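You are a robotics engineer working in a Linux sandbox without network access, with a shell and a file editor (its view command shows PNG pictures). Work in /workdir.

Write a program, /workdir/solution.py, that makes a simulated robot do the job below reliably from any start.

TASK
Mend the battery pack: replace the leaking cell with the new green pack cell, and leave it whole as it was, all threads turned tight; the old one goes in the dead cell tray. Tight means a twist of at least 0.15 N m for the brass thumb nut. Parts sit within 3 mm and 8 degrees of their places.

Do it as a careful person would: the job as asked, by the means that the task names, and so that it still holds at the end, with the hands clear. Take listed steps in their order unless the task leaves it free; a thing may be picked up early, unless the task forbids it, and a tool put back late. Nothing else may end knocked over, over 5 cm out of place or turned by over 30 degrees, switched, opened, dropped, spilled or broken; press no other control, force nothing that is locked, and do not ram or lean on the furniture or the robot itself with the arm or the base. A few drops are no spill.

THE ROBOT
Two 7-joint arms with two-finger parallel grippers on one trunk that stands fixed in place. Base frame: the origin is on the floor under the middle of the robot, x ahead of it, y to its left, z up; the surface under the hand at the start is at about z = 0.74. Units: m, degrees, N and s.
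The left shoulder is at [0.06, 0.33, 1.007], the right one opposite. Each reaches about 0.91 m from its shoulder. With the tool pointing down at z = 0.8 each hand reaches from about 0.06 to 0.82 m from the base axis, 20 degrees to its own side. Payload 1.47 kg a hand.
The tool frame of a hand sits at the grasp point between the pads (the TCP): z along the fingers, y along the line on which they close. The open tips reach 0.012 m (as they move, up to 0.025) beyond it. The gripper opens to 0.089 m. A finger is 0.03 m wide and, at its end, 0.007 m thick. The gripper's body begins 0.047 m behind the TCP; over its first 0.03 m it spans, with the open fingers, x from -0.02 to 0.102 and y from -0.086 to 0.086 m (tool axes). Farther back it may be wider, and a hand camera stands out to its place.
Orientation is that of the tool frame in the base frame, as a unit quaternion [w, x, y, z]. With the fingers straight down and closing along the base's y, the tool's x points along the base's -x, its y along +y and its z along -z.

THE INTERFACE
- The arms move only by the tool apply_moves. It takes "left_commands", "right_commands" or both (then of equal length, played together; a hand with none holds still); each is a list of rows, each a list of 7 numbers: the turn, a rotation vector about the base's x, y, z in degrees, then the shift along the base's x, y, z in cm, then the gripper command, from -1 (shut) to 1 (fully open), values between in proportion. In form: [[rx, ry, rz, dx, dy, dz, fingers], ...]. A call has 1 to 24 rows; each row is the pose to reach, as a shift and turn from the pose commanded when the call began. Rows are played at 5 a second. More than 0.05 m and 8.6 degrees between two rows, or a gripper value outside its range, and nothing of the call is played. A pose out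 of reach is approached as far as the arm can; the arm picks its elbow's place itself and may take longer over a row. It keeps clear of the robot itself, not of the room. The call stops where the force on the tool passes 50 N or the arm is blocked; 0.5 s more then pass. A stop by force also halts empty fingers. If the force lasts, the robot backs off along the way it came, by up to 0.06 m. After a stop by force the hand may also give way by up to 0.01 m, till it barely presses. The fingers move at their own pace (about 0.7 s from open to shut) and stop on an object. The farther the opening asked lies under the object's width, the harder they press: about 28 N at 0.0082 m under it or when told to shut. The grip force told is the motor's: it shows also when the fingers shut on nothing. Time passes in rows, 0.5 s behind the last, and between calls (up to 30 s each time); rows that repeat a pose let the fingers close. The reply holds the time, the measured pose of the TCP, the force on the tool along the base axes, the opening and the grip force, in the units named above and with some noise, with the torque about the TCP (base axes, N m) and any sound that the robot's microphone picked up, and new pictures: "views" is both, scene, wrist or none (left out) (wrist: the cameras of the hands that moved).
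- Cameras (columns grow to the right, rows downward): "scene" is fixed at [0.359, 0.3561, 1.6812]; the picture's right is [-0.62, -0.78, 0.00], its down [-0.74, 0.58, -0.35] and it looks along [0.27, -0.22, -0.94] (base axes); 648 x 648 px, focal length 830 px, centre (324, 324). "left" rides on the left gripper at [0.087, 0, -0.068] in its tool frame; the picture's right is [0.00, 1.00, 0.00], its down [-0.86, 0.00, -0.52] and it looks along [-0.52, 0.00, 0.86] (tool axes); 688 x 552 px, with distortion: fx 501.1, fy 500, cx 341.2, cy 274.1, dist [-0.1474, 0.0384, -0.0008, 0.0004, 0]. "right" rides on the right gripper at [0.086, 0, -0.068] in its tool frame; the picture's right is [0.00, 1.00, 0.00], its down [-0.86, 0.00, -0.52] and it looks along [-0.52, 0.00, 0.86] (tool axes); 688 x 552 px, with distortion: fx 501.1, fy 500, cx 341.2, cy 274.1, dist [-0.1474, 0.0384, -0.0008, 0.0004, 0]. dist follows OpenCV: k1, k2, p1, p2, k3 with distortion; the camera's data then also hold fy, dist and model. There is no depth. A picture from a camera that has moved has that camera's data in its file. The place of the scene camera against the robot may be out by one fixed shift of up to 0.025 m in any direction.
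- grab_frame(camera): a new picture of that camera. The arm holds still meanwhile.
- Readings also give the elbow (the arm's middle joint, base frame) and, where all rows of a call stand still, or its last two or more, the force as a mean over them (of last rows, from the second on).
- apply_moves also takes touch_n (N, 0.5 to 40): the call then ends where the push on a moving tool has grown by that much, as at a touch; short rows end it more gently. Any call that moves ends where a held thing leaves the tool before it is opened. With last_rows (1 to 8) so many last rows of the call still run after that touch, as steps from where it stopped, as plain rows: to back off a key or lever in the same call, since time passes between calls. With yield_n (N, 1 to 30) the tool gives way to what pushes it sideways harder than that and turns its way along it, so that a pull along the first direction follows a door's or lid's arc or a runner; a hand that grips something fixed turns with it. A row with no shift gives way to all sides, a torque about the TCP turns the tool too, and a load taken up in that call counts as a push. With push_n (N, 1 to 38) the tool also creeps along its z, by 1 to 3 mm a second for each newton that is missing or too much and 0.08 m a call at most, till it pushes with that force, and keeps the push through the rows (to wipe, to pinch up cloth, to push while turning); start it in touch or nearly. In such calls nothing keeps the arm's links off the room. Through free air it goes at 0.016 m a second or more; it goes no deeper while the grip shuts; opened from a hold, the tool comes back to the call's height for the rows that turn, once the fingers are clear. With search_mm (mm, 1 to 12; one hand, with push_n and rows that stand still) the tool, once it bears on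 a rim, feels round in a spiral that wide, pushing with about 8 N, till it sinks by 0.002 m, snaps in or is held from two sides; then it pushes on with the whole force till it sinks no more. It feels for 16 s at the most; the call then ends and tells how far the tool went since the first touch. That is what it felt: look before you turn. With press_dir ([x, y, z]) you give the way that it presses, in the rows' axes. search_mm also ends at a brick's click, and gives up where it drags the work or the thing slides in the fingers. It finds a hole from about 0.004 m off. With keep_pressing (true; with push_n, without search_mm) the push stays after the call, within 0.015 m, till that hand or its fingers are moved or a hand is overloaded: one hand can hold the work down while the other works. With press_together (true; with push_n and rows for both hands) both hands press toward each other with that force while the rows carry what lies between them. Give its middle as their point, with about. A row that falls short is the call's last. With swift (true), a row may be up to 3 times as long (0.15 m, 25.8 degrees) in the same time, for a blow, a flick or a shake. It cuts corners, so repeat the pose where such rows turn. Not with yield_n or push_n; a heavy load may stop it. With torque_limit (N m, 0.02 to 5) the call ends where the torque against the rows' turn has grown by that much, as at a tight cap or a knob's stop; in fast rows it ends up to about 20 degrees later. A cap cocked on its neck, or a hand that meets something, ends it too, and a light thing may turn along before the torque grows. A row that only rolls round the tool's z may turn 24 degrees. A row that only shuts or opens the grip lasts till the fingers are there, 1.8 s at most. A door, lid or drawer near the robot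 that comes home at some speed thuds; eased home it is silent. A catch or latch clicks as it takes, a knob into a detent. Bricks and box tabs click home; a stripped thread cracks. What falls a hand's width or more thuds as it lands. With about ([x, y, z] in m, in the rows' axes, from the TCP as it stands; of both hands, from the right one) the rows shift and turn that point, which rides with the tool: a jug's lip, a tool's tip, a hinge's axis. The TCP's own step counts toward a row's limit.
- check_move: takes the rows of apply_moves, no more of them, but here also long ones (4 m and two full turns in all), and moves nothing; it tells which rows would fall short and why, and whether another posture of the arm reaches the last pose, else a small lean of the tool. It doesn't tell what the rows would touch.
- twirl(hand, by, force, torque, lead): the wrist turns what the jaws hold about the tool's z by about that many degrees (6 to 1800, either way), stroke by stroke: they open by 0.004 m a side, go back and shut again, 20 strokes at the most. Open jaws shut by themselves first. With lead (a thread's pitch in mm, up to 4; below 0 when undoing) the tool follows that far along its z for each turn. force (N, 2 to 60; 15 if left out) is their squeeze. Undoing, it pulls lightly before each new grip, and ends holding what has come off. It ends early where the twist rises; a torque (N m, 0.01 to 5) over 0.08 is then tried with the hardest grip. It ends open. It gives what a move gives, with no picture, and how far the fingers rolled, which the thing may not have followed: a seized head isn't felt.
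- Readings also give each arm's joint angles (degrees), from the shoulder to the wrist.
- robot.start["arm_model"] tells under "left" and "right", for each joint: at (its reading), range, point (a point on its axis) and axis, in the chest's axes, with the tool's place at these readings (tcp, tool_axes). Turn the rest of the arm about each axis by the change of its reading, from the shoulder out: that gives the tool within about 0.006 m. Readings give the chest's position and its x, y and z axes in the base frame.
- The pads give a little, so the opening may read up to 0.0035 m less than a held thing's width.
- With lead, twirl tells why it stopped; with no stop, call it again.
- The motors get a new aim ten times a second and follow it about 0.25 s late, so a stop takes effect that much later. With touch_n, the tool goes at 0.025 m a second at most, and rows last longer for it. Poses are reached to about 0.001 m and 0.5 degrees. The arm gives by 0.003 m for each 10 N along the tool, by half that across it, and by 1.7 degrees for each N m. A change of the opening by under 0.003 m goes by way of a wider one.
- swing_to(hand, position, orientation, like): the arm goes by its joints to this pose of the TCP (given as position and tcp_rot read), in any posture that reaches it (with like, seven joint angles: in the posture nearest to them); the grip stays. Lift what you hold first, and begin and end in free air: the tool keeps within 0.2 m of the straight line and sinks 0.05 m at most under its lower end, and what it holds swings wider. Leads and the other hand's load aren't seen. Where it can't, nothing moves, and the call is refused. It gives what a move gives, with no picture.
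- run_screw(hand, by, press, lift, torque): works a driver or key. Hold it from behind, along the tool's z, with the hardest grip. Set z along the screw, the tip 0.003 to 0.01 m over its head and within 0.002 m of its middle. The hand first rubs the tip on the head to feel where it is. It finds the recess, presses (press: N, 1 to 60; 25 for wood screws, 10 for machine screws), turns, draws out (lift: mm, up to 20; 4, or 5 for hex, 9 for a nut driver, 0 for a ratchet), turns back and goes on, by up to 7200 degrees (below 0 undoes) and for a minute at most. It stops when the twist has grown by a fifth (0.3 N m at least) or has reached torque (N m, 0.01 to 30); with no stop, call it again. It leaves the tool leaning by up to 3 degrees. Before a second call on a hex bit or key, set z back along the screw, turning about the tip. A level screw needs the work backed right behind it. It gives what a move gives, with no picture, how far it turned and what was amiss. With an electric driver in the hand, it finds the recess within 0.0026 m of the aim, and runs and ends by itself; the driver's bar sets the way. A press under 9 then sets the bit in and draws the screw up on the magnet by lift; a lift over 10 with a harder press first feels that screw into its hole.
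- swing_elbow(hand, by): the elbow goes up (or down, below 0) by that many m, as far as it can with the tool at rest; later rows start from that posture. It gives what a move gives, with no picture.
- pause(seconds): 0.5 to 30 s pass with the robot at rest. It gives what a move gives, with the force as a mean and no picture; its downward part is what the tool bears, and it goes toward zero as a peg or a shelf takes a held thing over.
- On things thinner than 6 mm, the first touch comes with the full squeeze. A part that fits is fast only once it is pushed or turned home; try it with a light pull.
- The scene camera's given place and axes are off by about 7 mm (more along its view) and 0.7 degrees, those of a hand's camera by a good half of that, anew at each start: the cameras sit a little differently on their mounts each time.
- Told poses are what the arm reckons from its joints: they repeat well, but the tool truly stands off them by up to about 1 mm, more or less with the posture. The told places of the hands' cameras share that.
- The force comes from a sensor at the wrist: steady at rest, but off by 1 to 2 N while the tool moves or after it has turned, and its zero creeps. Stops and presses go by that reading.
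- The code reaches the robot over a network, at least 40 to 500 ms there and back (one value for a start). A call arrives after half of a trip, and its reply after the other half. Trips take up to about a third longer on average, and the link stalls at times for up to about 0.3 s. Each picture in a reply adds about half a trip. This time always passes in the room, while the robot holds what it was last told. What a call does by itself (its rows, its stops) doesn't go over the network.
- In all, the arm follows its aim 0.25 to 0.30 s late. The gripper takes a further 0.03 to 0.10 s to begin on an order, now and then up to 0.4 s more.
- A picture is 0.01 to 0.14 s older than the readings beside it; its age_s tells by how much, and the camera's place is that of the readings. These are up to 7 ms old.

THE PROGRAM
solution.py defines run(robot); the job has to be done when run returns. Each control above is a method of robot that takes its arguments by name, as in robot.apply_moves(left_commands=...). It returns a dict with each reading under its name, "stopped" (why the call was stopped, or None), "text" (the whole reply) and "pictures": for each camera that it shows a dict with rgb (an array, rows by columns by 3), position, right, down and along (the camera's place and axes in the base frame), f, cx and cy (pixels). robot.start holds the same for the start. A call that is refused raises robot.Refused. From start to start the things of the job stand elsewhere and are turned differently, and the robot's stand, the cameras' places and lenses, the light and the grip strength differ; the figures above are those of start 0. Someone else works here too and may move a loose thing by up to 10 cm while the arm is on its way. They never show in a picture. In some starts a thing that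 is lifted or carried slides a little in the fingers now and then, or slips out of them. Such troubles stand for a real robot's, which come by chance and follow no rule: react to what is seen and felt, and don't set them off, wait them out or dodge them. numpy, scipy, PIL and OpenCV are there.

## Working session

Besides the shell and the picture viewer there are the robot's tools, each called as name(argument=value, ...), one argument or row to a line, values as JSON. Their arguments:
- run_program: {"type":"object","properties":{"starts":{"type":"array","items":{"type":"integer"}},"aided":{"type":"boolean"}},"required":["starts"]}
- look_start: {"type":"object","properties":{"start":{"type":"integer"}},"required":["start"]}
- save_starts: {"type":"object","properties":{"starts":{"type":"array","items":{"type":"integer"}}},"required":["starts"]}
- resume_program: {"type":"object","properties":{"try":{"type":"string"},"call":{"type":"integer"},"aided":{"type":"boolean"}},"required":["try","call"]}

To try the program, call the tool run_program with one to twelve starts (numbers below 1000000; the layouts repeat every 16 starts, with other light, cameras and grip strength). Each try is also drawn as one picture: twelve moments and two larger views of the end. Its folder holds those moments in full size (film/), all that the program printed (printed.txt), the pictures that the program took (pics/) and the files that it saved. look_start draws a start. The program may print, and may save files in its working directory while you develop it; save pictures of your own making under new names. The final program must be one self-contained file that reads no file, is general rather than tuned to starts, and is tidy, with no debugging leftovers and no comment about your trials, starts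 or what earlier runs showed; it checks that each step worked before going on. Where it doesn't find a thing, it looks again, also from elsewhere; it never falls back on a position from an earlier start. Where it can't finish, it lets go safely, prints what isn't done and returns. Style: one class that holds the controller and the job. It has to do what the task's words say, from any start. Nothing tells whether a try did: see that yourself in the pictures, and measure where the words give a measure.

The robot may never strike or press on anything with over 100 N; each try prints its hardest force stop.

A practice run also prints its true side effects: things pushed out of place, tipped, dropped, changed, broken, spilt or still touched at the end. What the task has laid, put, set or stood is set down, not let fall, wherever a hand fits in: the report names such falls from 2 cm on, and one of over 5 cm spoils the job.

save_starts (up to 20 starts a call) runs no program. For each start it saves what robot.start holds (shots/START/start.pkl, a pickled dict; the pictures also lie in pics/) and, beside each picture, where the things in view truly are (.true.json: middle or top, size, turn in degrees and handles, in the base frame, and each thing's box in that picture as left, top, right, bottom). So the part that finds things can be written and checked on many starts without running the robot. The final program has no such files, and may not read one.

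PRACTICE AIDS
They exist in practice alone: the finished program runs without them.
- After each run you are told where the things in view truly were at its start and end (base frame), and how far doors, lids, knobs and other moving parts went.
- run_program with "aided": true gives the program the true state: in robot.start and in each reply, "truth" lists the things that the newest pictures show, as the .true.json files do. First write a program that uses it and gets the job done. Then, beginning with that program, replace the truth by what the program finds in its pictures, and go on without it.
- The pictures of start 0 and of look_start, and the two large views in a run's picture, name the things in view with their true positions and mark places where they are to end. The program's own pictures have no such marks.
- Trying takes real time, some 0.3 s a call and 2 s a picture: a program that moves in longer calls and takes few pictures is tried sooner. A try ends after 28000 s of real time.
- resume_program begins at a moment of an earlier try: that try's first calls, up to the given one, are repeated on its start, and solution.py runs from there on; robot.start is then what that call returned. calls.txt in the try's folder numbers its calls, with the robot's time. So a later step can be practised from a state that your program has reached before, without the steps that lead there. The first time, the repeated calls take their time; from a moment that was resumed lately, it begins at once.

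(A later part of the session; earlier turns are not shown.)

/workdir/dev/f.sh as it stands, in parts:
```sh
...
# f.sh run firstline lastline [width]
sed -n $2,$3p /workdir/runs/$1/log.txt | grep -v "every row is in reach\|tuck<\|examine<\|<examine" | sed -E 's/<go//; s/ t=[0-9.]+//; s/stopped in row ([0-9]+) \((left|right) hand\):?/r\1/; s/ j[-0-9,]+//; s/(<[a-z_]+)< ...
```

```bash
cd /workdir && n=$(grep -n "INJECT leaking" runs/025_start2/log.txt | cut -d: -f1); sed -n "$n,\$p" runs/025_start2/log.txt | grep "locate\|chose\|TROUBLE\|creep\|fit \|VIEW\|INJECT" | sed -E 's/<go//; s/ t=[0-9.]+//; s/ j[-0-9,]+//; s/(<[a-z_]+)<[a-z_<]+/\1/' | cut -c1-200 | head -70
```

```text
INJECT leaking cell [0.4628 0.2340 0.8689 | 78.1 -0.1 -0.0]
TROUBLE the leaking cell slipped out of the fingers
382 VIEW 42 in_tray<discard
   fit dead cell tray(table) v[42] [0.6080 0.4469 0.7406 | 90.4 0.0 0.0] sup 0.97 seen 0.90 d [0.0020 0.0001 0.0000 | 0.4 0.0 0.0]
384 VIEW 43 examine<search
387 VIEW 44 examine<search
391 VIEW 45 examine<search
   locate leaking cell v[43, 44, 45] [0.6160 0.3617 0.7538 | -165.2 0.1 0.0] 20 ['0.84/0.91/146'] [([0.61, 0.36, 0.754], 15.0, 79)]
   chose [0.5953 0.3563 0.7759 | -165.2 0.1 0.0] [-0.0053 -0.0068 -0.007  -0.0085]
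397 VIEW 46 look<reach_for
   fit leaking cell(table) v[46] [0.6111 0.3604 0.7447 | -165.1 0.3 0.0] sup 0.73 seen 1.00 d [0.0002 0.0001 0.0001 | 0.1 0.2 -0.0]
398 tuck<move swing_elbow['left', 0.037846653307987824] l[0.5950 0.3558 0.8405 | -164.9 0.1 0.2] F[-0.1, 0.5, 0.3] T0.0 w0.022 sw31
399 move<creep [14, 2.5] l[0.5956 0.3562 0.7836 | -164.9 0.2 -0.3] F[-0.1, 0.1, 0.9] T0.0 w0.022 sw31 STOP stopped in row 13 (left hand):
400 move<creep [3, 2.5] l[0.5955 0.3561 0.7836 | -165.1 0.2 -0.3] F[-0.5, 0.0, 0.8] T0.0 w0.022 sw31 STOP stopped in row 2 (left hand): 
401 VIEW 47 look<reach_for
   fit leaking cell(table) v[47] [0.6112 0.3596 0.7451 | -165.0 0.7 0.0] sup 0.45 seen 0.86 d [0.0001 0.0008 0.0004 | 0.1 0.4 -0.0]
TROUBLE something is in the way of the leaking cell
406 VIEW 48 in_tray<discard
   fit dead cell tray(table) v[48] [0.6079 0.4470 0.7406 | 90.4 0.0 0.0] sup 0.68 seen 0.86 d [0.0001 0.0000 0.0000 | 0.0 0.0 0.0]
408 VIEW 49 examine<search
411 VIEW 50 examine<search
413 VIEW 51 examine<search
   locate leaking cell v[49, 50, 51] [0.6162 0.3616 0.7537 | -165.1 -0.1 0.0] 20 ['0.80/1.00/138'] [([0.61, 0.36, 0.754], 15.0, 79)]
   chose [0.6275 0.3646 0.7758 | -165.1 -0.1 0.0] [-0.0095 -0.0101 -0.0108 -0.0113]
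420 VIEW 52 look<reach_for
   fit leaking cell(table) v[52] [0.6111 0.3600 0.7445 | -165.1 0.2 -0.0] sup 0.80 seen 1.00 d [0.0005 0.0003 0.0000 | 0.0 0.3 0.0]
423 move<creep [15, 2.5] l[0.6267 0.3643 0.7833 | -164.9 0.2 0.1] F[0.2, 0.6, 1.0] T0.0 w0.022 sw32 STOP stopped in row 14 (left hand):
424 move<creep [3, 2.5] l[0.6266 0.3642 0.7834 | -164.9 0.2 0.1] F[-0.1, 0.4, 1.0] T-0.01 w0.022 sw32 STOP stopped in row 2 (left hand): 
425 VIEW 53 look<reach_for
   fit leaking cell(table) v[53] [0.6112 0.3597 0.7446 | -165.2 0.2 -0.0] sup 0.50 seen 1.00 d [-0.0000 0.0003 0.0001 | -0.2 -0.1 0.0]
TROUBLE something is in the way of the leaking cell
430 VIEW 54 in_tray<discard
   fit dead cell tray(table) v[54] [0.6076 0.4471 0.7406 | 90.4 0.0 0.0] sup 0.73 seen 0.85 d [0.0000 0.0004 -0.0000 | 0.0 0.0 0.0]
432 VIEW 55 examine<search
435 VIEW 56 examine<search
437 VIEW 57 examine<search
   locate leaking cell v[55, 56, 57] [0.6086 0.3593 0.7537 | 15.0 -0.5 0.0] 20 ['0.81/1.00/138'] [([0.611, 0.36, 0.754], 15.0, 79)]
   chose [0.6052 0.3584 0.7757 | -165.0 0.5 0.0] [-0.0126 -0.0133 -0.0143 -0.0145]
444 VIEW 58 look<reach_for
   fit leaking cell(table) v[58] [0.6128 0.3600 0.7447 | 14.9 -0.5 0.0] sup 0.76 seen 1.00 d [-0.0007 -0.0004 0.0002 | -0.0 0.1 -0.0]
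446 move<creep [14, 2.5] l[0.6044 0.3576 0.7833 | -164.9 0.9 0.3] F[-0.1, 0.5, 0.7] T0.0 w0.022 sw29 STOP stopped in row 13 (left hand):
447 move<creep [3, 2.5] l[0.6048 0.3573 0.7835 | -164.9 0.8 0.2] F[-0.8, -0.5, 1.4] T-0.02 w0.022 sw29 STOP stopped in row 2 (left hand): 
448 VIEW 59 look<reach_for
   fit leaking cell(table) v[59] [0.6143 0.3598 0.7450 | 14.9 -0.6 -0.0] sup 0.38 seen 0.99 d [0.0014 -0.0006 0.0003 | -0.1 -0.1 -0.0]
TROUBLE something is in the way of the leaking cell
453 VIEW 60 in_tray<discard
   fit dead cell tray(table) v[60] [0.6078 0.4473 0.7406 | 90.4 0.0 0.0] sup 0.84 seen 0.88 d [0.0003 -0.0002 0.0000 | -0.0 0.0 0.0]
455 VIEW 61 examine<search
458 VIEW 62 examine<search
460 VIEW 63 examine<search
   locate leaking cell v[61, 62, 63] [0.6104 0.3593 0.7537 | 15.0 0.0 0.0] 20 ['0.81/1.00/138'] [([0.613, 0.36, 0.754], 15.0, 79)]
   chose [0.6268 0.3637 0.7754 | -165.0 10.0 0.0] [-0.0119 -0.0132 -0.0139 -0.014 ]
467 VIEW 64 look<reach_for
   fit leaking cell(table) v[64] [0.6147 0.3602 0.7446 | 14.9 0.0 0.0] sup 0.76 seen 1.00 d [-0.0004 -0.0003 0.0001 | -0.1 -0.0 0.0]
470 move<creep [14, 2.5] l[0.6266 0.3633 0.7836 | -165.1 9.9 -0.2] F[0.2, -0.1, 1.1] T0.01 w0.022 sw29 STOP stopped in row 13 (left hand):
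471 move<creep [3, 2.5] l[0.6267 0.3634 0.7834 | -165.1 9.7 -0.2] F[-0.1, 0.2, 1.9] T0.0 w0.022 sw29 STOP stopped in row 2 (left hand): 
472 VIEW 65 look<reach_for
   fit leaking cell(table) v[65] [0.6149 0.3602 0.7447 | 14.8 0.1 -0.0] sup 0.35 seen 1.00 d [0.0001 -0.0000 0.0001 | -0.1 0.0 0.0]
TROUBLE something is in the way of the leaking cell
477 VIEW 66 in_tray<discard
   fit dead cell tray(table) v[66] [0.6076 0.4471 0.7406 | 90.4 0.0 0.0] sup 0.90 seen 0.85 d [-0.0002 0.0002 0.0000 | 0.0 0.0 0.0]
479 VIEW 67 examine<search
482 VIEW 68 examine<search
484 VIEW 69 examine<search
   locate leaking cell v[67, 68, 69] [0.6198 0.3617 0.7536 | -165.2 -0.1 0.0] 20 ['0.82/1.00/141'] [([0.614, 0.36, 0.754], 15.0, 79)]
   chose [0.5951 0.3551 0.7754 | -165.2 9.9 0.0] [-0.0126 -0.0138 -0.0138 -0.0147]
491 VIEW 70 look<reach_for
   fit leaking cell(table) v[70] [0.6140 0.3598 0.7444 | -165.2 0.1 0.0] sup 0.72 seen 1.00 d [0.0012 0.0003 -0.0000 | -0.0 0.2 -0.0]
493 move<creep [15, 2.5] l[0.5936 0.3544 0.7816 | -165.4 10.0 -0.1] F[0.1, 0.0, 0.3] T0.0 w0.022 sw26 STOP stopped in row 15 (left hand):
494 move<creep [3, 2.5] l[0.5938 0.3542 0.7813 | -165.4 10.0 -0.1] F[-0.1, 0.0, -0.2] T0.0 w0.022 sw26 STOP stopped in row 2 (left hand): 
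```

```bash
cd /workdir && wc -l src/*.py && cat src/a_head.py
```

```text
  233 src/a_head.py
  173 src/b_move.py
  295 src/c_see.py
   76 src/d_map.py
  203 src/e_plan.py
  523 src/f_job.py
    2 src/z_run.py
 1505 total
"""Mends the battery pack: takes it apart, changes the leaking cell and builds it up again.

The left hand does the work and its camera does the seeing; the right hand holds the pack
down while clipped parts are pulled out. Things are found by colour and measured by laying
the outlines of their shapes on the edges in a picture.

Lengths are in metres, angles in degrees, poses are 4 x 4 matrices. A thing's origin is the
middle of its underside. A hand's pose sits at the TCP, with z from the fingertips to the
wrist, y along the line on which the fingers close and the camera towards -x.
"""
from functools import partial
from itertools import product
from types import SimpleNamespace

import cv2
import numpy as np
from numpy.linalg import inv, norm
from scipy.spatial import cKDTree
from scipy.spatial.transform import Rotation


def frame(x=0.0, y=0.0, z=0.0, yaw=0.0, pitch=0.0, roll=0.0):
    pose = np.eye(4)
    pose[:3, :3] = Rotation.from_euler('ZYX', [yaw, pitch, roll], degrees=True).as_matrix()
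    pose[:3, 3] = x, y, z
    return pose


def figures(pose, least_yaw=-180):
    """The six arguments of frame that give the pose."""
    yaw, pitch, roll = Rotation.from_matrix(pose[:3, :3]).as_euler('ZYX', degrees=True)
    return np.array([*pose[:3, 3], (yaw - least_yaw) % 360 + least_yaw, pitch, roll])


def pitch_of(pose):
    """How far a pose's z axis leans toward x, up to a little over half a turn backward."""
    return (np.degrees(np.arctan2(pose[0, 2], pose[2, 2])) + 200) % 360 - 200


def raised(pose, rise):
    return frame(z=rise) @ pose


def placed(pose, points):
    return points @ pose[:3, :3].T + pose[:3, 3]


def apart(first, second):
    return norm(first[:3, 3] - second[:3, 3])


def alike(first, second, distance, angle):
    miss = figures(inv(first) @ second)
    return norm(miss[:3]) < distance and norm(miss[3:]) < angle


def box(half_x, half_y, low, high, x=0.0, y=0.0):
    return np.array(list(product((x - half_x, x + half_x), (y - half_y, y + half_y), (low, high))))


def post(radius, low, high, x=0.0, y=0.0):
    turn = np.linspace(0, 2 * np.pi, 24, endpoint=False)
    return np.array([[x + radius * np.cos(a), y + radius * np.sin(a), z]
                     for a in turn for z in (low, high)])


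def rod(radius, start, end, y=0.0, low=0.0):
    return post(radius, start, end, y, low + radius)[:, [2, 0, 1]]


def rounded(half_x, half_y, low, high, radius):
    corners = product((radius - half_x, half_x - radius), (radius - half_y, half_y - radius))
    return np.vstack([post(radius, low, high, x, y) for x, y in corners])


def lattice(solids):
    """Points that fill the bounding boxes of the solids, closer together in small ones."""
    points = []
    for solid in solids:
        low, high = solid.min(0), solid.max(0)
        counts = np.clip(np.ceil((high - low) / 0.012) + 1, 2, (7, 7, 3)).astype(int)
        points += product(*map(np.linspace, low, high, counts))
    return np.array(points)


# The robot.
FULL_OPENING = 0.0888
FINGERTIP = 0.0247
TOOL_TO_HAND = np.diag([-1.0, 1.0, -1.0])
LEAST_YAW = {'left': -345, 'right': -305}
WORKING_YAWS = np.arange(-300, -29, 15)
LEAN_RANGE = (-20, 55)
LEFT_POSTURE = [85, 25, -65, 93, 18, 58, 12]
SHOULDERS = {'left': np.array([0.06, 0.33, 1.007]), 'right': np.array([0.06, -0.33, 1.007])}
WRIST_HEIGHT, WRIST_OFFSET, ARM_LENGTH = 0.2467, 0.076, 0.632
RIGHT_REST = frame(0.42, -0.36, 1.06, -100)
LOOKOUTS = [frame(0.62, 0.08, 1.07, -180, 22), frame(0.74, 0.22, 1.07, -180, 27),
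            frame(0.62, 0.33, 1.07, -180, 25), frame(0.53, 0.35, 1.06, -90, 35),
            frame(0.53, 0.14, 1.07, -90, 20), frame(0.43, 0.12, 1.06, -45, 15),
            frame(0.42, 0.33, 1.06, -25, 15)]

# The map of the table: its corner, cell size, cell counts and the step between its levels.
MAP_CORNER, MAP_CELL, MAP_SHAPE = np.array([0.1, -0.3]), 0.002, (450, 525)
LEVEL_STEP, LEVELS = 0.005, 64
INSTRUMENT_HEIGHT, LEAFLET_HEIGHT, LEAFLET_SLOPE = 0.13, 0.27, 2.75

# For each colour: the mix of red, green and blue that shows its edges, its range of hues
# and its least saturation.
COLOURS = {
    'dark': ((-0.33, -0.33, -0.33), None, None),
    'light': ((0.33, 0.33, 0.33), None, None),
    'steel': ((1, 0, 0), None, None),
    'red': ((1, -0.5, -0.5), (-20, 12), 0.45),
    'orange': ((1, 0, -1), (13, 33), 0.5),
    'brown': ((1, 0, -1), (13, 60), 0.15),
    'brass': ((1, 0, -0.7), (30, 66), 0.2),
    'green': ((-0.5, 1, -0.5), (95, 160), 0.25),
    'teal': ((-1, 0.5, 0.5), (165, 200), 0.3),
    'blue': ((-1, 0, 1), (205, 250), 0.25),
}

# How far a fit may shift and turn a thing: along it, across it, up, yaw, pitch and roll.
STANDING = (0.005, 0.005, 0, 3, 0, 0)
LYING = (0.005, 0.005, 0.0005, 3, 1, 0)
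FALLEN = (0.005, 0.005, 0.005, 8, 8, 8)
IN_HAND = (0.004, 0.0003, 0.002, 0.3, 3, 0.3)
ON_MOUNT = (0.004, 0.004, 0.004, 0.5, 0.5, 0.5)

# The things. A shape is a list of convex solids, each with the colour of its outline or
# None. grip is the TCP's height over the underside, entry the height over its place at
# which a part can first touch the pack, force what it takes to push it home, and rests are
# the pitches near which it can end up after a fall.
STUD, SLOTS, CELL_RADIUS = 0.064, (-0.0332, 0.0, 0.0332), 0.0092
PACK_FLOOR, PACK_TOP, TRAY_FLOOR = 0.006, 0.082, 0.004
THREAD_PITCH, THREAD_LENGTH, TIGHT = 0.0008, 0.005, 0.22
BASE = dict(slack=STANDING, shape=[
    (box(0.077, 0.064, 0, 0.016), 'dark'),
    (box(0.074, 0.061, 0, 0), None),
    *[(box(0.002, 0.005, 0, 0.027, x, y), None) for x, y in product((-0.035, 0.035), SLOTS)],
    *[(box(0.008, 0.007, 0, 0.036, x, y), None)
      for x, y in product((-0.0192, 0.0192), (-0.052, 0.052))],
    (box(0.0045, 0.0137, 0.0411, 0.0411, 0.0443), 'light'),
    (box(0.0045, 0.0096, 0.0411, 0.0411, -0.0443), 'light'),
    *[(post(0.005, 0, 0.059, x), None) for x in (-STUD, STUD)],
    *[(post(0.0025, 0.062, 0.072, x), 'steel') for x in (-STUD, STUD)]])
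STUDS = dict(slack=(0.002, 0.002, 0, 0, 0, 0), shape=[
    (np.vstack([post(0.0025, 0.06, 0.0703, x), post(0.0012, 0.0703, 0.0721, x)]), 'steel')
    for x in (-STUD, STUD)])
TRAY = dict(slack=STANDING, shape=[
    (rounded(0.06, 0.0425, 0, 0.025, 0.012), 'red'),
    (rounded(0.055, 0.0375, 0, TRAY_FLOOR, 0.008), None)])
NUT = dict(slack=STANDING, clipped=False, shape=[
    (post(0.0116, 0.004, 0.0151), 'brass'),
    *[(post(0.0116, face, face), 'brass') for face in (0.0039, 0.0152)],
    (post(0.006, 0.0001, 0.004), None),
    (post(0.0025, 0, 0), 'dark')],
    width=0.0236, opening=0.036, grip=0.028, entry=0.011, force=2.5, rests=(0, 35, 90, 180))
COVER = dict(slack=STANDING, clipped=False, shape=[
    (box(0.077, 0.064, 0, 0.046), 'teal'),
    (box(0.077, 0.064, 0.04605, 0.04605), 'teal'),
    *[(post(0.0035, 0.0461, 0.0461, x), 'red') for x in (-STUD, STUD)],
    (box(0.0452, 0.0151, 0.0461, 0.0461, 0, -0.0381), 'light'),
    (rounded(0.0238, 0.0078, 0.046, 0.065, 0.003), 'dark')],
    width=0.016, opening=0.036, grip=0.0735, entry=0.016, force=5, rests=(0,))
BOARD = dict(slack=LYING, clipped=True, shape=[
    (box(0.0491, 0.022, 0.0064, 0.008), 'blue'),
    (box(0.005, 0.0121, 0.0116, 0.0116, 0.0404), 'light'),
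    (box(0.0142, 0.0112, 0.0207, 0.0207), 'light')],
    width=0.022, opening=0.034, grip=0.035, entry=0.006, force=16, rests=(0,))
BAR = dict(slack=LYING, clipped=True, shape=[(box(0.0566, 0.005, 0, 0.01), 'orange')],
           width=0.01, opening=0.017, grip=0.0286, entry=0.006, force=12, rests=(0,))
CELL = dict(slack=LYING, clipped=True, shape=[
    (rod(CELL_RADIUS, -0.0323, 0.0226), 'green'),
    (rod(CELL_RADIUS, 0.0226, 0.0311), 'red'),
    (rod(CELL_RADIUS, 0.0311, 0.0317), 'green')],
    width=0.0184, opening=0.0225, grip=0.0313, entry=0.016, force=15, rests=(0, 40))
LEAKING_CELL = dict(CELL, shape=[(solid, colour.replace('green', 'brown')) for solid, colour in CELL['shape']])


def hand_solids(opening):
    """Boxes around a hand: the layers of its two fingers, its body, wrist and camera."""
    layers = [(0, 0.01, 0.007, 0.015), (0.01, 0.035, 0.013, 0.015), (0.035, 0.048, 0.022, 0.018),
              (0.048, 0.072, 0.034, 0.02), (0.072, 0.115, 0.043, 0.02)]
    solids = [box(half_x, thick / 2, low, high, 0, side * (opening + thick) / 2)
              for (low, high, thick, half_x), side in product(layers, (-1, 1))]
    solids += [box(0.02, 0.035, 0.072, 0.115), box(0.038, 0.05, 0.115, 0.2),
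               box(0.042, 0.045, 0.2, 0.3), box(0.0475, 0.025, 0.072, 0.14, -0.0675)]
    return [solid - (0, 0, FINGERTIP) for solid in solids]


def new_thing(name, kind, home=None):
    """place is a thing's pose in what it is on: the 'table', the 'pack' or the 'hand'."""
    body, colour = kind['shape'][0]
    return SimpleNamespace(**{'rests': (), **kind}, name=name, body=body, colour=colour,
                           middle=(body.min(0) + body.max(0)) / 2, slender=np.ptp(body[:, 1]) < 0.02,
                           home=home, place=home, on=None if home is None else 'pack',
                           lost=False, seated=False, snags=[])


def obstacle(solids, place):
    return SimpleNamespace(shape=[(solid, None) for solid in solids], place=place, on='table')


class PackMender:
    """The controller and the job. A step that goes wrong raises RuntimeError and is tried again."""

    def __init__(self, robot):
        self.robot = robot
        self.reading = dict(robot.start)
        self.opening = {'left': FULL_OPENING, 'right': FULL_OPENING}
        self.attempt = 0
        self.table = 0.74
        self.wall = SHOULDERS['left'][1] + 0.16
        self.arm = robot.start['arm_model']['left']
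        self.mount = np.eye(4)
        self.white = np.ones(3)
        self.ground = np.zeros(MAP_SHAPE, bool)
        self.room = np.zeros(MAP_SHAPE, np.float32)
        self.held = None
        self.right_hand = None
        self.origin = None
        self.base = new_thing('pack', BASE)
        self.studs = new_thing('studs', STUDS, np.eye(4))
        self.tray = new_thing('dead cell tray', TRAY)
        self.new_cell = new_thing('new cell', CELL)
        self.old_cell = new_thing('leaking cell', LEAKING_CELL)
        self.good_cells = [new_thing('cell', CELL) for _ in range(2)]
        self.bars = [new_thing('clamp bar', BAR, frame(x, 0, 0.0306, 90)) for x in (-0.0192, 0.0192)]
        self.board = new_thing('board', BOARD, frame(z=0.036))
        self.cover = new_thing('cover', COVER, frame(z=0.016))
        self.nuts = [new_thing('thumb nut', NUT, frame(x, 0, 0.062)) for x in (-STUD, STUD)]
        self.things = [self.base, self.tray, self.new_cell, self.old_cell, *self.good_cells,
                       *self.bars, self.board, self.cover, *self.nuts]
```

```bash
cd /workdir && cat src/b_move.py
```

```text
    # Moving

    def call(self, control, **arguments):
        reply = getattr(self.robot, control)(**arguments)
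        self.reading.update(reply)
        return reply

    def hand(self, side='left'):
        w, x, y, z = self.reading[f'{side}_tcp_rot']
        pose = frame(*self.reading[f'{side}_position'])
        pose[:3, :3] = Rotation.from_quat([x, y, z, w]).as_matrix() @ TOOL_TO_HAND
        return pose

    def yaw(self, pose):
        return figures(pose, LEAST_YAW['left'])[3]

    def rows(self, steps, side='left'):
        """Command rows from steps of a turn and a shift."""
        fingers = self.opening[side] / FULL_OPENING * 2 - 1
        return [[*map(float, turn), *(100 * float(v) for v in shift), fingers]
                for turn, shift in steps]

    def steps_to(self, poses, side='left'):
        start, turn, steps = self.hand(side), np.zeros(3), []
        for pose in poses:
            short = Rotation.from_matrix(pose[:3, :3] @ start[:3, :3].T).as_rotvec(degrees=True)
            long = short * (1 - 360 / max(norm(short), 1e-6))
            turn = short if norm(short - turn) <= norm(long - turn) else long
            steps.append((turn, pose[:3, 3] - start[:3, 3]))
        return steps

    def between(self, start, goal, step=0.03, side='left'):
        """Poses from start to goal that turn the wrist the way its joint allows."""
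        first, last = figures(start, LEAST_YAW[side]), figures(goal, LEAST_YAW[side])
        count = max(norm((last - first)[:3]) / step, norm((last - first)[3:]) / 7, 1)
        return [frame(*row) for row in np.linspace(first, last, int(np.ceil(count)) + 1)[1:]]

    def play(self, steps, side='left', **options):
        """Plays the steps; tells whether a touch that was asked for ended them."""
        reply = self.call('apply_moves', **{f'{side}_commands': self.rows(steps, side)}, **options)
        if self.held and self.reading['left_grip_width'] < self.held.width - 0.005:
            thing = self.held
            self.leave(thing, None)
            thing.lost = True
            raise RuntimeError(f'the {thing.name} slipped out of the fingers')
        if reply['stopped'] and 'asked' not in reply['stopped']:
            raise RuntimeError(reply['stopped'])
        return bool(reply['stopped'])

    def linkage(self, angles):
        """The places and axes of the left arm's joints at these angles."""
        pose, places, axes = frame(*self.reading['chest position']), [], []
        for point, axis, turn in zip(self.arm['point'], self.arm['axis'], angles - self.arm['at']):
            pose = pose @ frame(*point)
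            places.append(pose[:3, 3].copy())
            axes.append(pose[:3, :3] @ axis)
            pose[:3, :3] = Rotation.from_rotvec(turn * axes[-1], degrees=True).as_matrix() @ pose[:3, :3]
            pose = pose @ inv(frame(*point))
        return np.array(places), np.array(axes)

    def elbows(self, poses):
        """How far the left elbow will be swung inward at each pose, and the radius of its swing.

        The arm gets from pose to pose by the least turns of its joints, so the elbow wanders.
        """
        angles, swings = np.array(self.reading['left_joint angles'], float), []
        for pose, after in zip(poses, [*poses[1:], poses[-1]]):
            places, axes = self.linkage(angles)
            line = (places[5] - places[0]) / norm(places[5] - places[0])
            inward = np.cross(line, (0, 0, 1))
            side, up = np.array([inward, np.cross(inward, line)]) @ (places[3] - places[0])
            swings.append((np.degrees(np.arctan2(side, up)), np.hypot(side, up)))
            turn = Rotation.from_matrix(after[:3, :3] @ pose[:3, :3].T).as_rotvec()
            effects = np.hstack([np.cross(axes, pose[:3, 3] - places), axes])
            angles += np.degrees(np.r_[(after - pose)[:3, 3], turn] @ np.linalg.pinv(effects, 0.003))
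        return np.transpose(swings)

    def tuck(self, path, spread=36):
        """Swings the left elbow so that the arm stays off the wall, and little more, on a path.

        Gives as much of the path as that swing serves for.
        """
        for most in (16, np.inf, np.inf):
            poses = np.array([self.hand(), *path])
            swings, radii = self.elbows(poses)
            wrists = poses[:, 1, 3] + WRIST_HEIGHT * poses[:, 1, 2]
            spare = swings - np.interp(self.wall - wrists, (0.11, 0.19), (48, 20))
            count = max(np.sum(np.maximum.accumulate(spare) - np.minimum.accumulate(spare) < spread), 2)
            path, least = path[:count - 1], spare[:count].min()
            now, wanted = np.radians([swings[0], min(swings[0] + 6 - least, 75)])
            if now < 0 or 0 < least < most or abs(wanted - now) < 0.05:
                break
            self.call('swing_elbow', hand='left', by=float(radii[0] * (np.cos(wanted) - np.cos(now))))
        return path

    def unfold(self):
        """Takes the left hand to the first lookout with the arm in its working posture."""
        self.move(raised(self.hand(), max(1.06 - self.hand()[2, 3], 0)))
        self.move(frame(0.42, 0.26, 1.1, self.yaw(self.hand()) - self.reading['left_joint angles'][6] / 15))
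        x, y, z, w = Rotation.from_matrix(LOOKOUTS[0][:3, :3] @ TOOL_TO_HAND).as_quat()
        self.call('swing_to', hand='left', position=LOOKOUTS[0][:3, 3].tolist(),
                  orientation=[float(w), float(x), float(y), float(z)], like=LEFT_POSTURE)

    def eased(self, pose):
        """The pose, leaning toward the shoulder if the left arm is too short for it otherwise."""
        axis = np.cross((0, 0, 1), SHOULDERS['left'] - pose[:3, 3])
        leans = Rotation.from_rotvec(np.outer(range(35), axis / norm(axis)), degrees=True)
        poses = np.tile(pose, (len(leans), 1, 1))
        poses[:, :3, :3] = leans.as_matrix() @ pose[:3, :3]
        return poses[np.argmax(np.minimum(self.reach(poses), -0.003))]

    def move(self, goal, side='left', step=0.03, **options):
        """Goes straight to goal; tells whether a touch that was asked for ended the move."""
        goal = self.eased(goal) if side == 'left' else goal
        for _ in range(8):
            start = self.hand(side)
            path = self.between(start, goal, step, side)[:24]
            if side == 'left' and not alike(start, goal, 0.015, 4):
                path = self.tuck(path)
            if self.play(self.steps_to(path + [path[-1]] * (len(path) < 24), side), side, **options):
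                return True
            if alike(goal, self.hand(side), 0.004, 3):
                return False
            if alike(start, self.hand(side), 0.001, 1):
                break
        raise RuntimeError(f'the {side} hand fell short of its goal')

    def can_reach(self, **goals):
        """Whether the left and the right hand can get to these goals together."""
        commands = {}
        for side, goal in goals.items():
            first, last = (figures(pose, LEAST_YAW[side]) for pose in (self.hand(side), goal))
            path = [frame(*row) for row in np.linspace(first, last, 5)[1:]]
            commands[f'{side}_commands'] = self.rows(self.steps_to(path, side), side)
        return 'every row is in reach' in self.call('check_move', **commands)['text']

    def settle(self, goal):
        for _ in range(3):
            if not alike(goal, self.hand(), 0.0008, 0.6):
                self.move(goal)

    def creep(self, goal, side='left'):
        """Goes slowly to goal; tells whether something stayed in the way."""
        return all(self.move(goal, side, step=0.005, touch_n=2.5) for _ in range(2))

    def feel(self, rise, force, side='left'):
        """Goes straight up or down until the force has grown so much; tells whether it did."""
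        count = int(np.clip(np.ceil(abs(rise) / 0.0012), 1, 24))
        steps = [((0, 0, 0), (0, 0, rise * k / count)) for k in range(1, count + 1)]
        return self.play(steps, side, touch_n=force)

    def roll(self, angle, rise=0.0, pace=22.5, **options):
        """Turns the upright left hand on the spot, anticlockwise from above."""
        count = int(np.ceil(max(abs(angle) / pace, 1)))
        self.play([((0, 0, angle * k / count), (0, 0, rise * k / count)) for k in range(1, count + 1)],
                  **options)

    def rewind(self, first, last):
        """Turns the upright left hand to the first yaw, with the elbow ready for a turn to the last."""
        yaw = self.yaw(self.hand())
        self.tuck([self.hand() @ frame(yaw=stop - yaw)
                   for stop in (*np.linspace(yaw, first, 20), *np.linspace(first, last, 20))], np.inf)
        self.roll(first - yaw)

    def fingers(self, opening, side='left'):
        if opening != self.opening[side]:
            self.opening[side] = opening
            self.play([((0, 0, 0), (0, 0, 0))] * 2, side)

    def load(self):
        """The weight that the left hand bears."""
        return -self.call('pause', seconds=0.5)['left_mean force'][2]
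```

```bash
cd /workdir && cat src/e_plan.py
```

```text
    # Planning

    def field(self, things):
        """For each level over the map, how far it is to the things or to anything else there."""
        heights = np.maximum(self.room, self.relief(things))
        levels = [self.distances(heights > 0)]
        for level in range(1, LEVELS):
            levels.append(np.minimum(self.distances(heights > level * LEVEL_STEP),
                                     levels[-1] + 0.8 * LEVEL_STEP))
        return np.array(levels)

    def clearance(self, field, poses, points):
        """How far the points stay clear at each pose; below zero the more of them run in."""
        results = [np.zeros(0)]
        for chunk in np.array_split(np.reshape(poses, (-1, 4, 4)), len(poses) // 400 + 1):
            world = chunk[:, None, :3, 3] + points @ chunk[:, :3, :3].transpose(0, 2, 1)
            level = np.clip((world[..., 2] - self.table) // LEVEL_STEP, 0, len(field) - 1)
            gaps = field[(level.astype(int), *self.cell_of(world))]
            results.append(gaps.min(1) - 0.2 * (gaps == 0).mean(1))
        return np.concatenate(results)

    def reach(self, poses, side='left'):
        """How much farther the arm could stretch at each pose."""
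        axis = poses[:, :3, 2]
        gap = SHOULDERS[side] - poses[:, :3, 3] - WRIST_HEIGHT * axis
        across = norm(np.cross(gap, axis), axis=1) - WRIST_OFFSET
        return ARM_LENGTH - np.hypot(across, (gap * axis).sum(1))

    def merit(self, field, poses, points, enough=0.015):
        """Rates poses of the left hand by their clearance, reach, lean and the wrist's ease."""
        poses = np.array(poses)
        yaw = np.degrees(np.arctan2(poses[:, 1, 0], poses[:, 0, 0]))
        yaw = (yaw - LEAST_YAW['left']) % 360 + LEAST_YAW['left']
        strain = abs(yaw - np.clip(yaw, WORKING_YAWS[0], WORKING_YAWS[-1]))
        wrist = self.wall - 0.095 - poses[:, 1, 3] - WRIST_HEIGHT * poses[:, 1, 2]
        spare = np.min([self.clearance(field, poses, points), self.reach(poses), wrist], 0)
        # The wrist copes best with a steep lean when it lies to the right of the fingers.
        lean = norm(poses[:, :2, 2], axis=1)
        awkward = np.maximum(lean - 0.45, 0) * (lean + poses[:, 1, 2])
        return np.minimum(spare, enough) - 4e-4 * strain - 0.01 * lean - 0.1 * awkward

    def body(self, opening, load=None):
        """Points of the hand, and of a thing with the given pose in it."""
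        points = [lattice(hand_solids(opening))]
        if load:
            thing, place = load
            points.append(placed(place, lattice([solid for solid, _ in thing.shape])))
        return np.vstack(points)

    def choose(self, poses, merits):
        """The best pose that the left hand can get to, passing over those of earlier attempts."""
        order = np.argsort(-merits)[:12]
        good = np.sum(merits[order] >= min(merits.max() - 0.004, 0.004))
        for index in np.roll(order, -(self.attempt // 2 % good)):
            if self.can_reach(left=poses[index]):
                return poses[index]
        return poses[order[0]]

    def travel(self, goal):
        """Takes the left hand up, over and down to goal by a short way that is clear."""
        if alike(self.hand(), frame(*goal[:2, 3], self.hand()[2, 3], *figures(goal)[3:]), 0.006, 4):
            self.move(goal)
            return
        if self.elbows([self.hand()])[0, 0] < 1:
            self.unfold()
        field = self.field(self.others([self.held]))
        points = self.body(self.reading['left_grip_width'], self.held and (self.held, self.held.place))
        # Lower down, the hand could meet a thing that has been moved since it was seen.
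        safe = goal[2, 3] - placed(goal, points)[:, 2].min() + PACK_TOP + 0.008
        routes = []
        for height in (0.07, 0.1, 0.13, 0.16, 0.2, 0.26, 0.33):
            first, last = (raised(pose, max(self.table + height - pose[2, 3], 0))
                           for pose in (self.hand(), goal))
            middle = (first + last)[:3, 3] / 2
            for spot in (None, first[:3, 3], last[:3, 3], middle, (0.48, 0.22, middle[2])):
                turning = [] if spot is None else [frame(*spot, *figures(pose)[3:])
                                                   for pose in (first, last)]
                stops = [first, *turning, last]
                path = np.array([pose for leg in zip(stops, stops[1:])
                                 for pose in self.between(*leg, step=0.02)])
                spare = min(self.clearance(field, path, points).min(), self.reach(path).min() + 0.01)
                cost = 2e-5 * len(path) + 0.003 * height + 0.002 * (height < safe)
                routes.append((min(spare, 0.02) - cost, stops))
        stops = max(routes, key=lambda route: route[0])[1]
        low = np.clip(self.table + safe - goal[2, 3], 0, (stops[-1] - goal)[2, 3])
        for stop in (*stops, raised(goal, low)):
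            if not alike(stop, self.hand(), 0.012, 1):
                self.move(stop, step=0.014 if self.held else 0.03)
        if low and self.move(goal, step=0.005, touch_n=8):
            self.base.lost = True
            self.ground &= self.relief([self.held] if self.held else []) == 0
            raise RuntimeError('something is in the way of the hand')

    def viewpoint(self, place, height, yaws=WORKING_YAWS):
        """A clear pose of the left hand, that high over the table, with the place in view."""
        poses = [frame(*place[:2, 3], self.table + height, yaw, lean) @ frame(0.05 - 0.35 * height)
                 for yaw in yaws for lean in (0, 20)]
        turns = np.array([abs(self.yaw(pose) - self.yaw(self.hand())) for pose in poses])
        merits = self.merit(self.field(self.others([self.held])), poses, self.body(0.04), 0.03)
        return poses[np.argmax(merits - 1e-5 * turns)]

    def span(self, thing):
        """How wide the fingers open to take a thing; on the table there is more room."""
        return thing.opening + 0.004 * (self.lowest(thing, self.pose(thing)) < 0.003)

    def grasps(self, thing, fitting):
        """The poses in which the hand can take a thing, and a price for each."""
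        pose = self.pose(thing)
        if thing.colour == 'brass' and pose[2, 2] < 0.95:
            return self.tipping_grasps(thing)
        yaws = range(0, 360, 30) if thing.colour == 'brass' else (0, 180)
        free = thing.on == 'table' and thing.slender
        leans = (0, -10, 10, -20, 20) if free else (0,)
        shares = (0, -0.15, 0.15, -0.3, 0.3) if free and not fitting else (0,)
        shifts = np.ptp(thing.body[:, 0]) * np.array(shares)
        ways = np.array(list(product(shifts, yaws, leans)))
        return pose @ np.array([frame(shift, 0, thing.grip - FINGERTIP, yaw, lean) @ frame(z=FINGERTIP)
                                for shift, yaw, lean in ways]), 0.05 * abs(ways[:, 0])

    def tipping_grasps(self, nut):
        """Leaning grasps on a toppled nut, priced by the tilt that is left when it is set down."""
        pose = self.pose(nut)
        centre, low = placed(pose, nut.middle), self.table + self.lowest(nut, pose)
        heading = np.degrees(np.arctan2(pose[1, 2], pose[0, 2]))
        poses = []
        for turn, lean in product(range(0, 360, 30 if pose[2, 2] < -0.95 else 180), (-20, 0, 50)):
            tip = frame(*centre, heading + turn, lean) @ frame(-0.003 - 1e-4 * lean)
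            height = max(low + 0.0015 + 0.015 * abs(tip[2, 0]), centre[2] - 0.004)
            poses.append(tip @ frame(z=FINGERTIP + (height - tip[2, 3]) / tip[2, 2]))
        pitches = np.array([pitch_of(inv(hand) @ pose) for hand in poses])
        return np.array(poses), 4e-4 * abs(pitches + np.clip(-pitches, *LEAN_RANGE))

    def grasp(self, thing, fitting=False):
        """The hand's pose on a thing, in the thing's axes; with fitting, good for its place too."""
        (poses, prices), points = self.grasps(thing, fitting), self.body(self.span(thing))
        ignored = self.group(self.base if thing.on == 'pack' else thing)
        merits = self.merit(self.field(self.others(ignored) + thing.snags), poses, points) - prices
        if fitting:
            around = self.field(self.others([thing, *self.group(self.base)]))
            merits += self.merit(around, self.base.place @ thing.home @ inv(self.pose(thing)) @ poses, points)
        turns = np.array([abs(self.yaw(pose) - self.yaw(self.hand())) for pose in poses])
        return inv(self.pose(thing)) @ self.choose(poses, merits - 2e-6 * turns)

    def stances(self):
        """Poses of the right hand with its fingertips in a corner of the open pack, best first."""
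        corners = [(x * sign_x, y * sign_y, PACK_FLOOR) for x, y, sign_x, sign_y
                   in product((0.05, 0.056), (0.031, 0.038), (-1, 1), (-1, 1))]
        poses = np.array([
            frame(*tip, azimuth + 180 - 90 * side, 0, lean * side) @ frame(z=FINGERTIP)
            for tip, azimuth, lean, side in product(
                placed(self.base.place, np.array(corners)), range(-180, -74, 15), (35, 42, 50), (1, -1))])
        lids = [thing for thing in (self.cover, *self.nuts) if thing.on == 'pack']
        field, points = self.field(self.others([*lids, self.right_hand])), self.body(0)
        high = points[points[:, 2] > 0.02]
        tips = self.clearance(field, poses, points)
        rest = np.minimum(*(self.clearance(field, poses @ frame(z=back), high) for back in (0, 0.07)))
        left = cKDTree(np.vstack([
            placed(self.base.place @ part.home @ frame(z=part.grip), lattice(hand_solids(part.opening)[:-1]))
            for part in (self.board, *self.bars)]))
        merits = (2 * np.minimum(tips, 0.004) + np.minimum(rest, 0.012)
                  + np.minimum(self.reach(poses, 'right'), 0.02) - 0.006 * poses[:, 1, 2])
        best = np.argsort(-merits)[:200]
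        gaps = np.array([left.query(placed(poses[index], high[::3]))[0].min() for index in best])
        return poses[best[np.argsort(-merits[best] - 0.3 * np.minimum(gaps, 0.04))]]

    def parking(self, thing):
        """Poses of the hand that set the thing down on free table, and their merits."""
        things = self.others([thing]) + [obstacle([box(0.055, 0.04, 0, 0.04)], self.pose(self.new_cell))]
        if self.old_cell.on in (None, 'pack') and not self.right_hand:
            things.append(obstacle(hand_solids(0), self.stances()[0]))
        if self.cover.on == 'pack' and thing is not self.cover and self.new_cell.on != 'pack':
            poses, merits = self.parking(self.cover)
            things.append(obstacle([box(0.085, 0.072, 0, 0.07)], poses[np.argmax(merits)]))
        in_hand = thing.place if thing is self.held else frame(z=-thing.grip)
        lean = frame(pitch=np.clip(-pitch_of(in_hand), *LEAN_RANGE))
        low = self.table + self.lowest(thing, lean @ in_hand)
        hand = frame(*-placed(lean @ in_hand, thing.middle)[:2], -low) @ lean
        footprint = lattice([thing.body * (1, 1, 0)])
        free = self.distances(~self.ground | (self.relief(things) > 0))
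        places = MAP_CORNER + MAP_CELL * (5 * np.argwhere(free[::5, ::5] > footprint[:, 1].max()) + 0.5)
        places = places[(places[:, 0] > 0.3) & (places[:, 1] > self.base.place[1, 3] - 0.2)]
        spots = np.repeat([frame(z=self.table, yaw=yaw) for yaw in range(0, 360, 15)], len(places), 0)
        spots[:, :2, 3] = np.tile(places, (24, 1))
        offset = spots[:, :2, 3] - self.base.place[:2, 3]
        bother = 0.03 * norm(offset, axis=1) + 0.03 * np.maximum(-offset[:, 1], 0)
        margins = np.minimum(self.clearance(free[None], spots, footprint), 0.02) - bother
        best = np.argsort(-margins)[:1500]
        poses = spots[best] @ hand
        merits = self.merit(self.field(things), poses, self.body(thing.opening + 0.01), 0.02)
        turns = abs(np.array([self.yaw(pose) for pose in poses]) - self.yaw(self.hand()))
        return poses, merits + margins[best] - 5e-6 * turns

    def sweep(self, nut):
        """The widest range of yaws through which the hand can turn on a nut."""
        centre = (self.base.place @ nut.home @ frame(z=nut.grip))[:3, 3]
        merits = self.merit(self.field(self.others([nut, *self.group(self.base)])),
                            [frame(*centre, yaw) for yaw in WORKING_YAWS], self.body(nut.opening))
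        clear = merits >= min(0.008, np.median(merits))
        runs = np.split(WORKING_YAWS[clear], np.flatnonzero(np.diff(np.flatnonzero(clear)) > 1) + 1)
        widest = max(runs, key=len)
        if len(widest) < 4:
            raise RuntimeError('there is no room to turn the thumb nut')
        return float(widest[0]), float(widest[-1])
```

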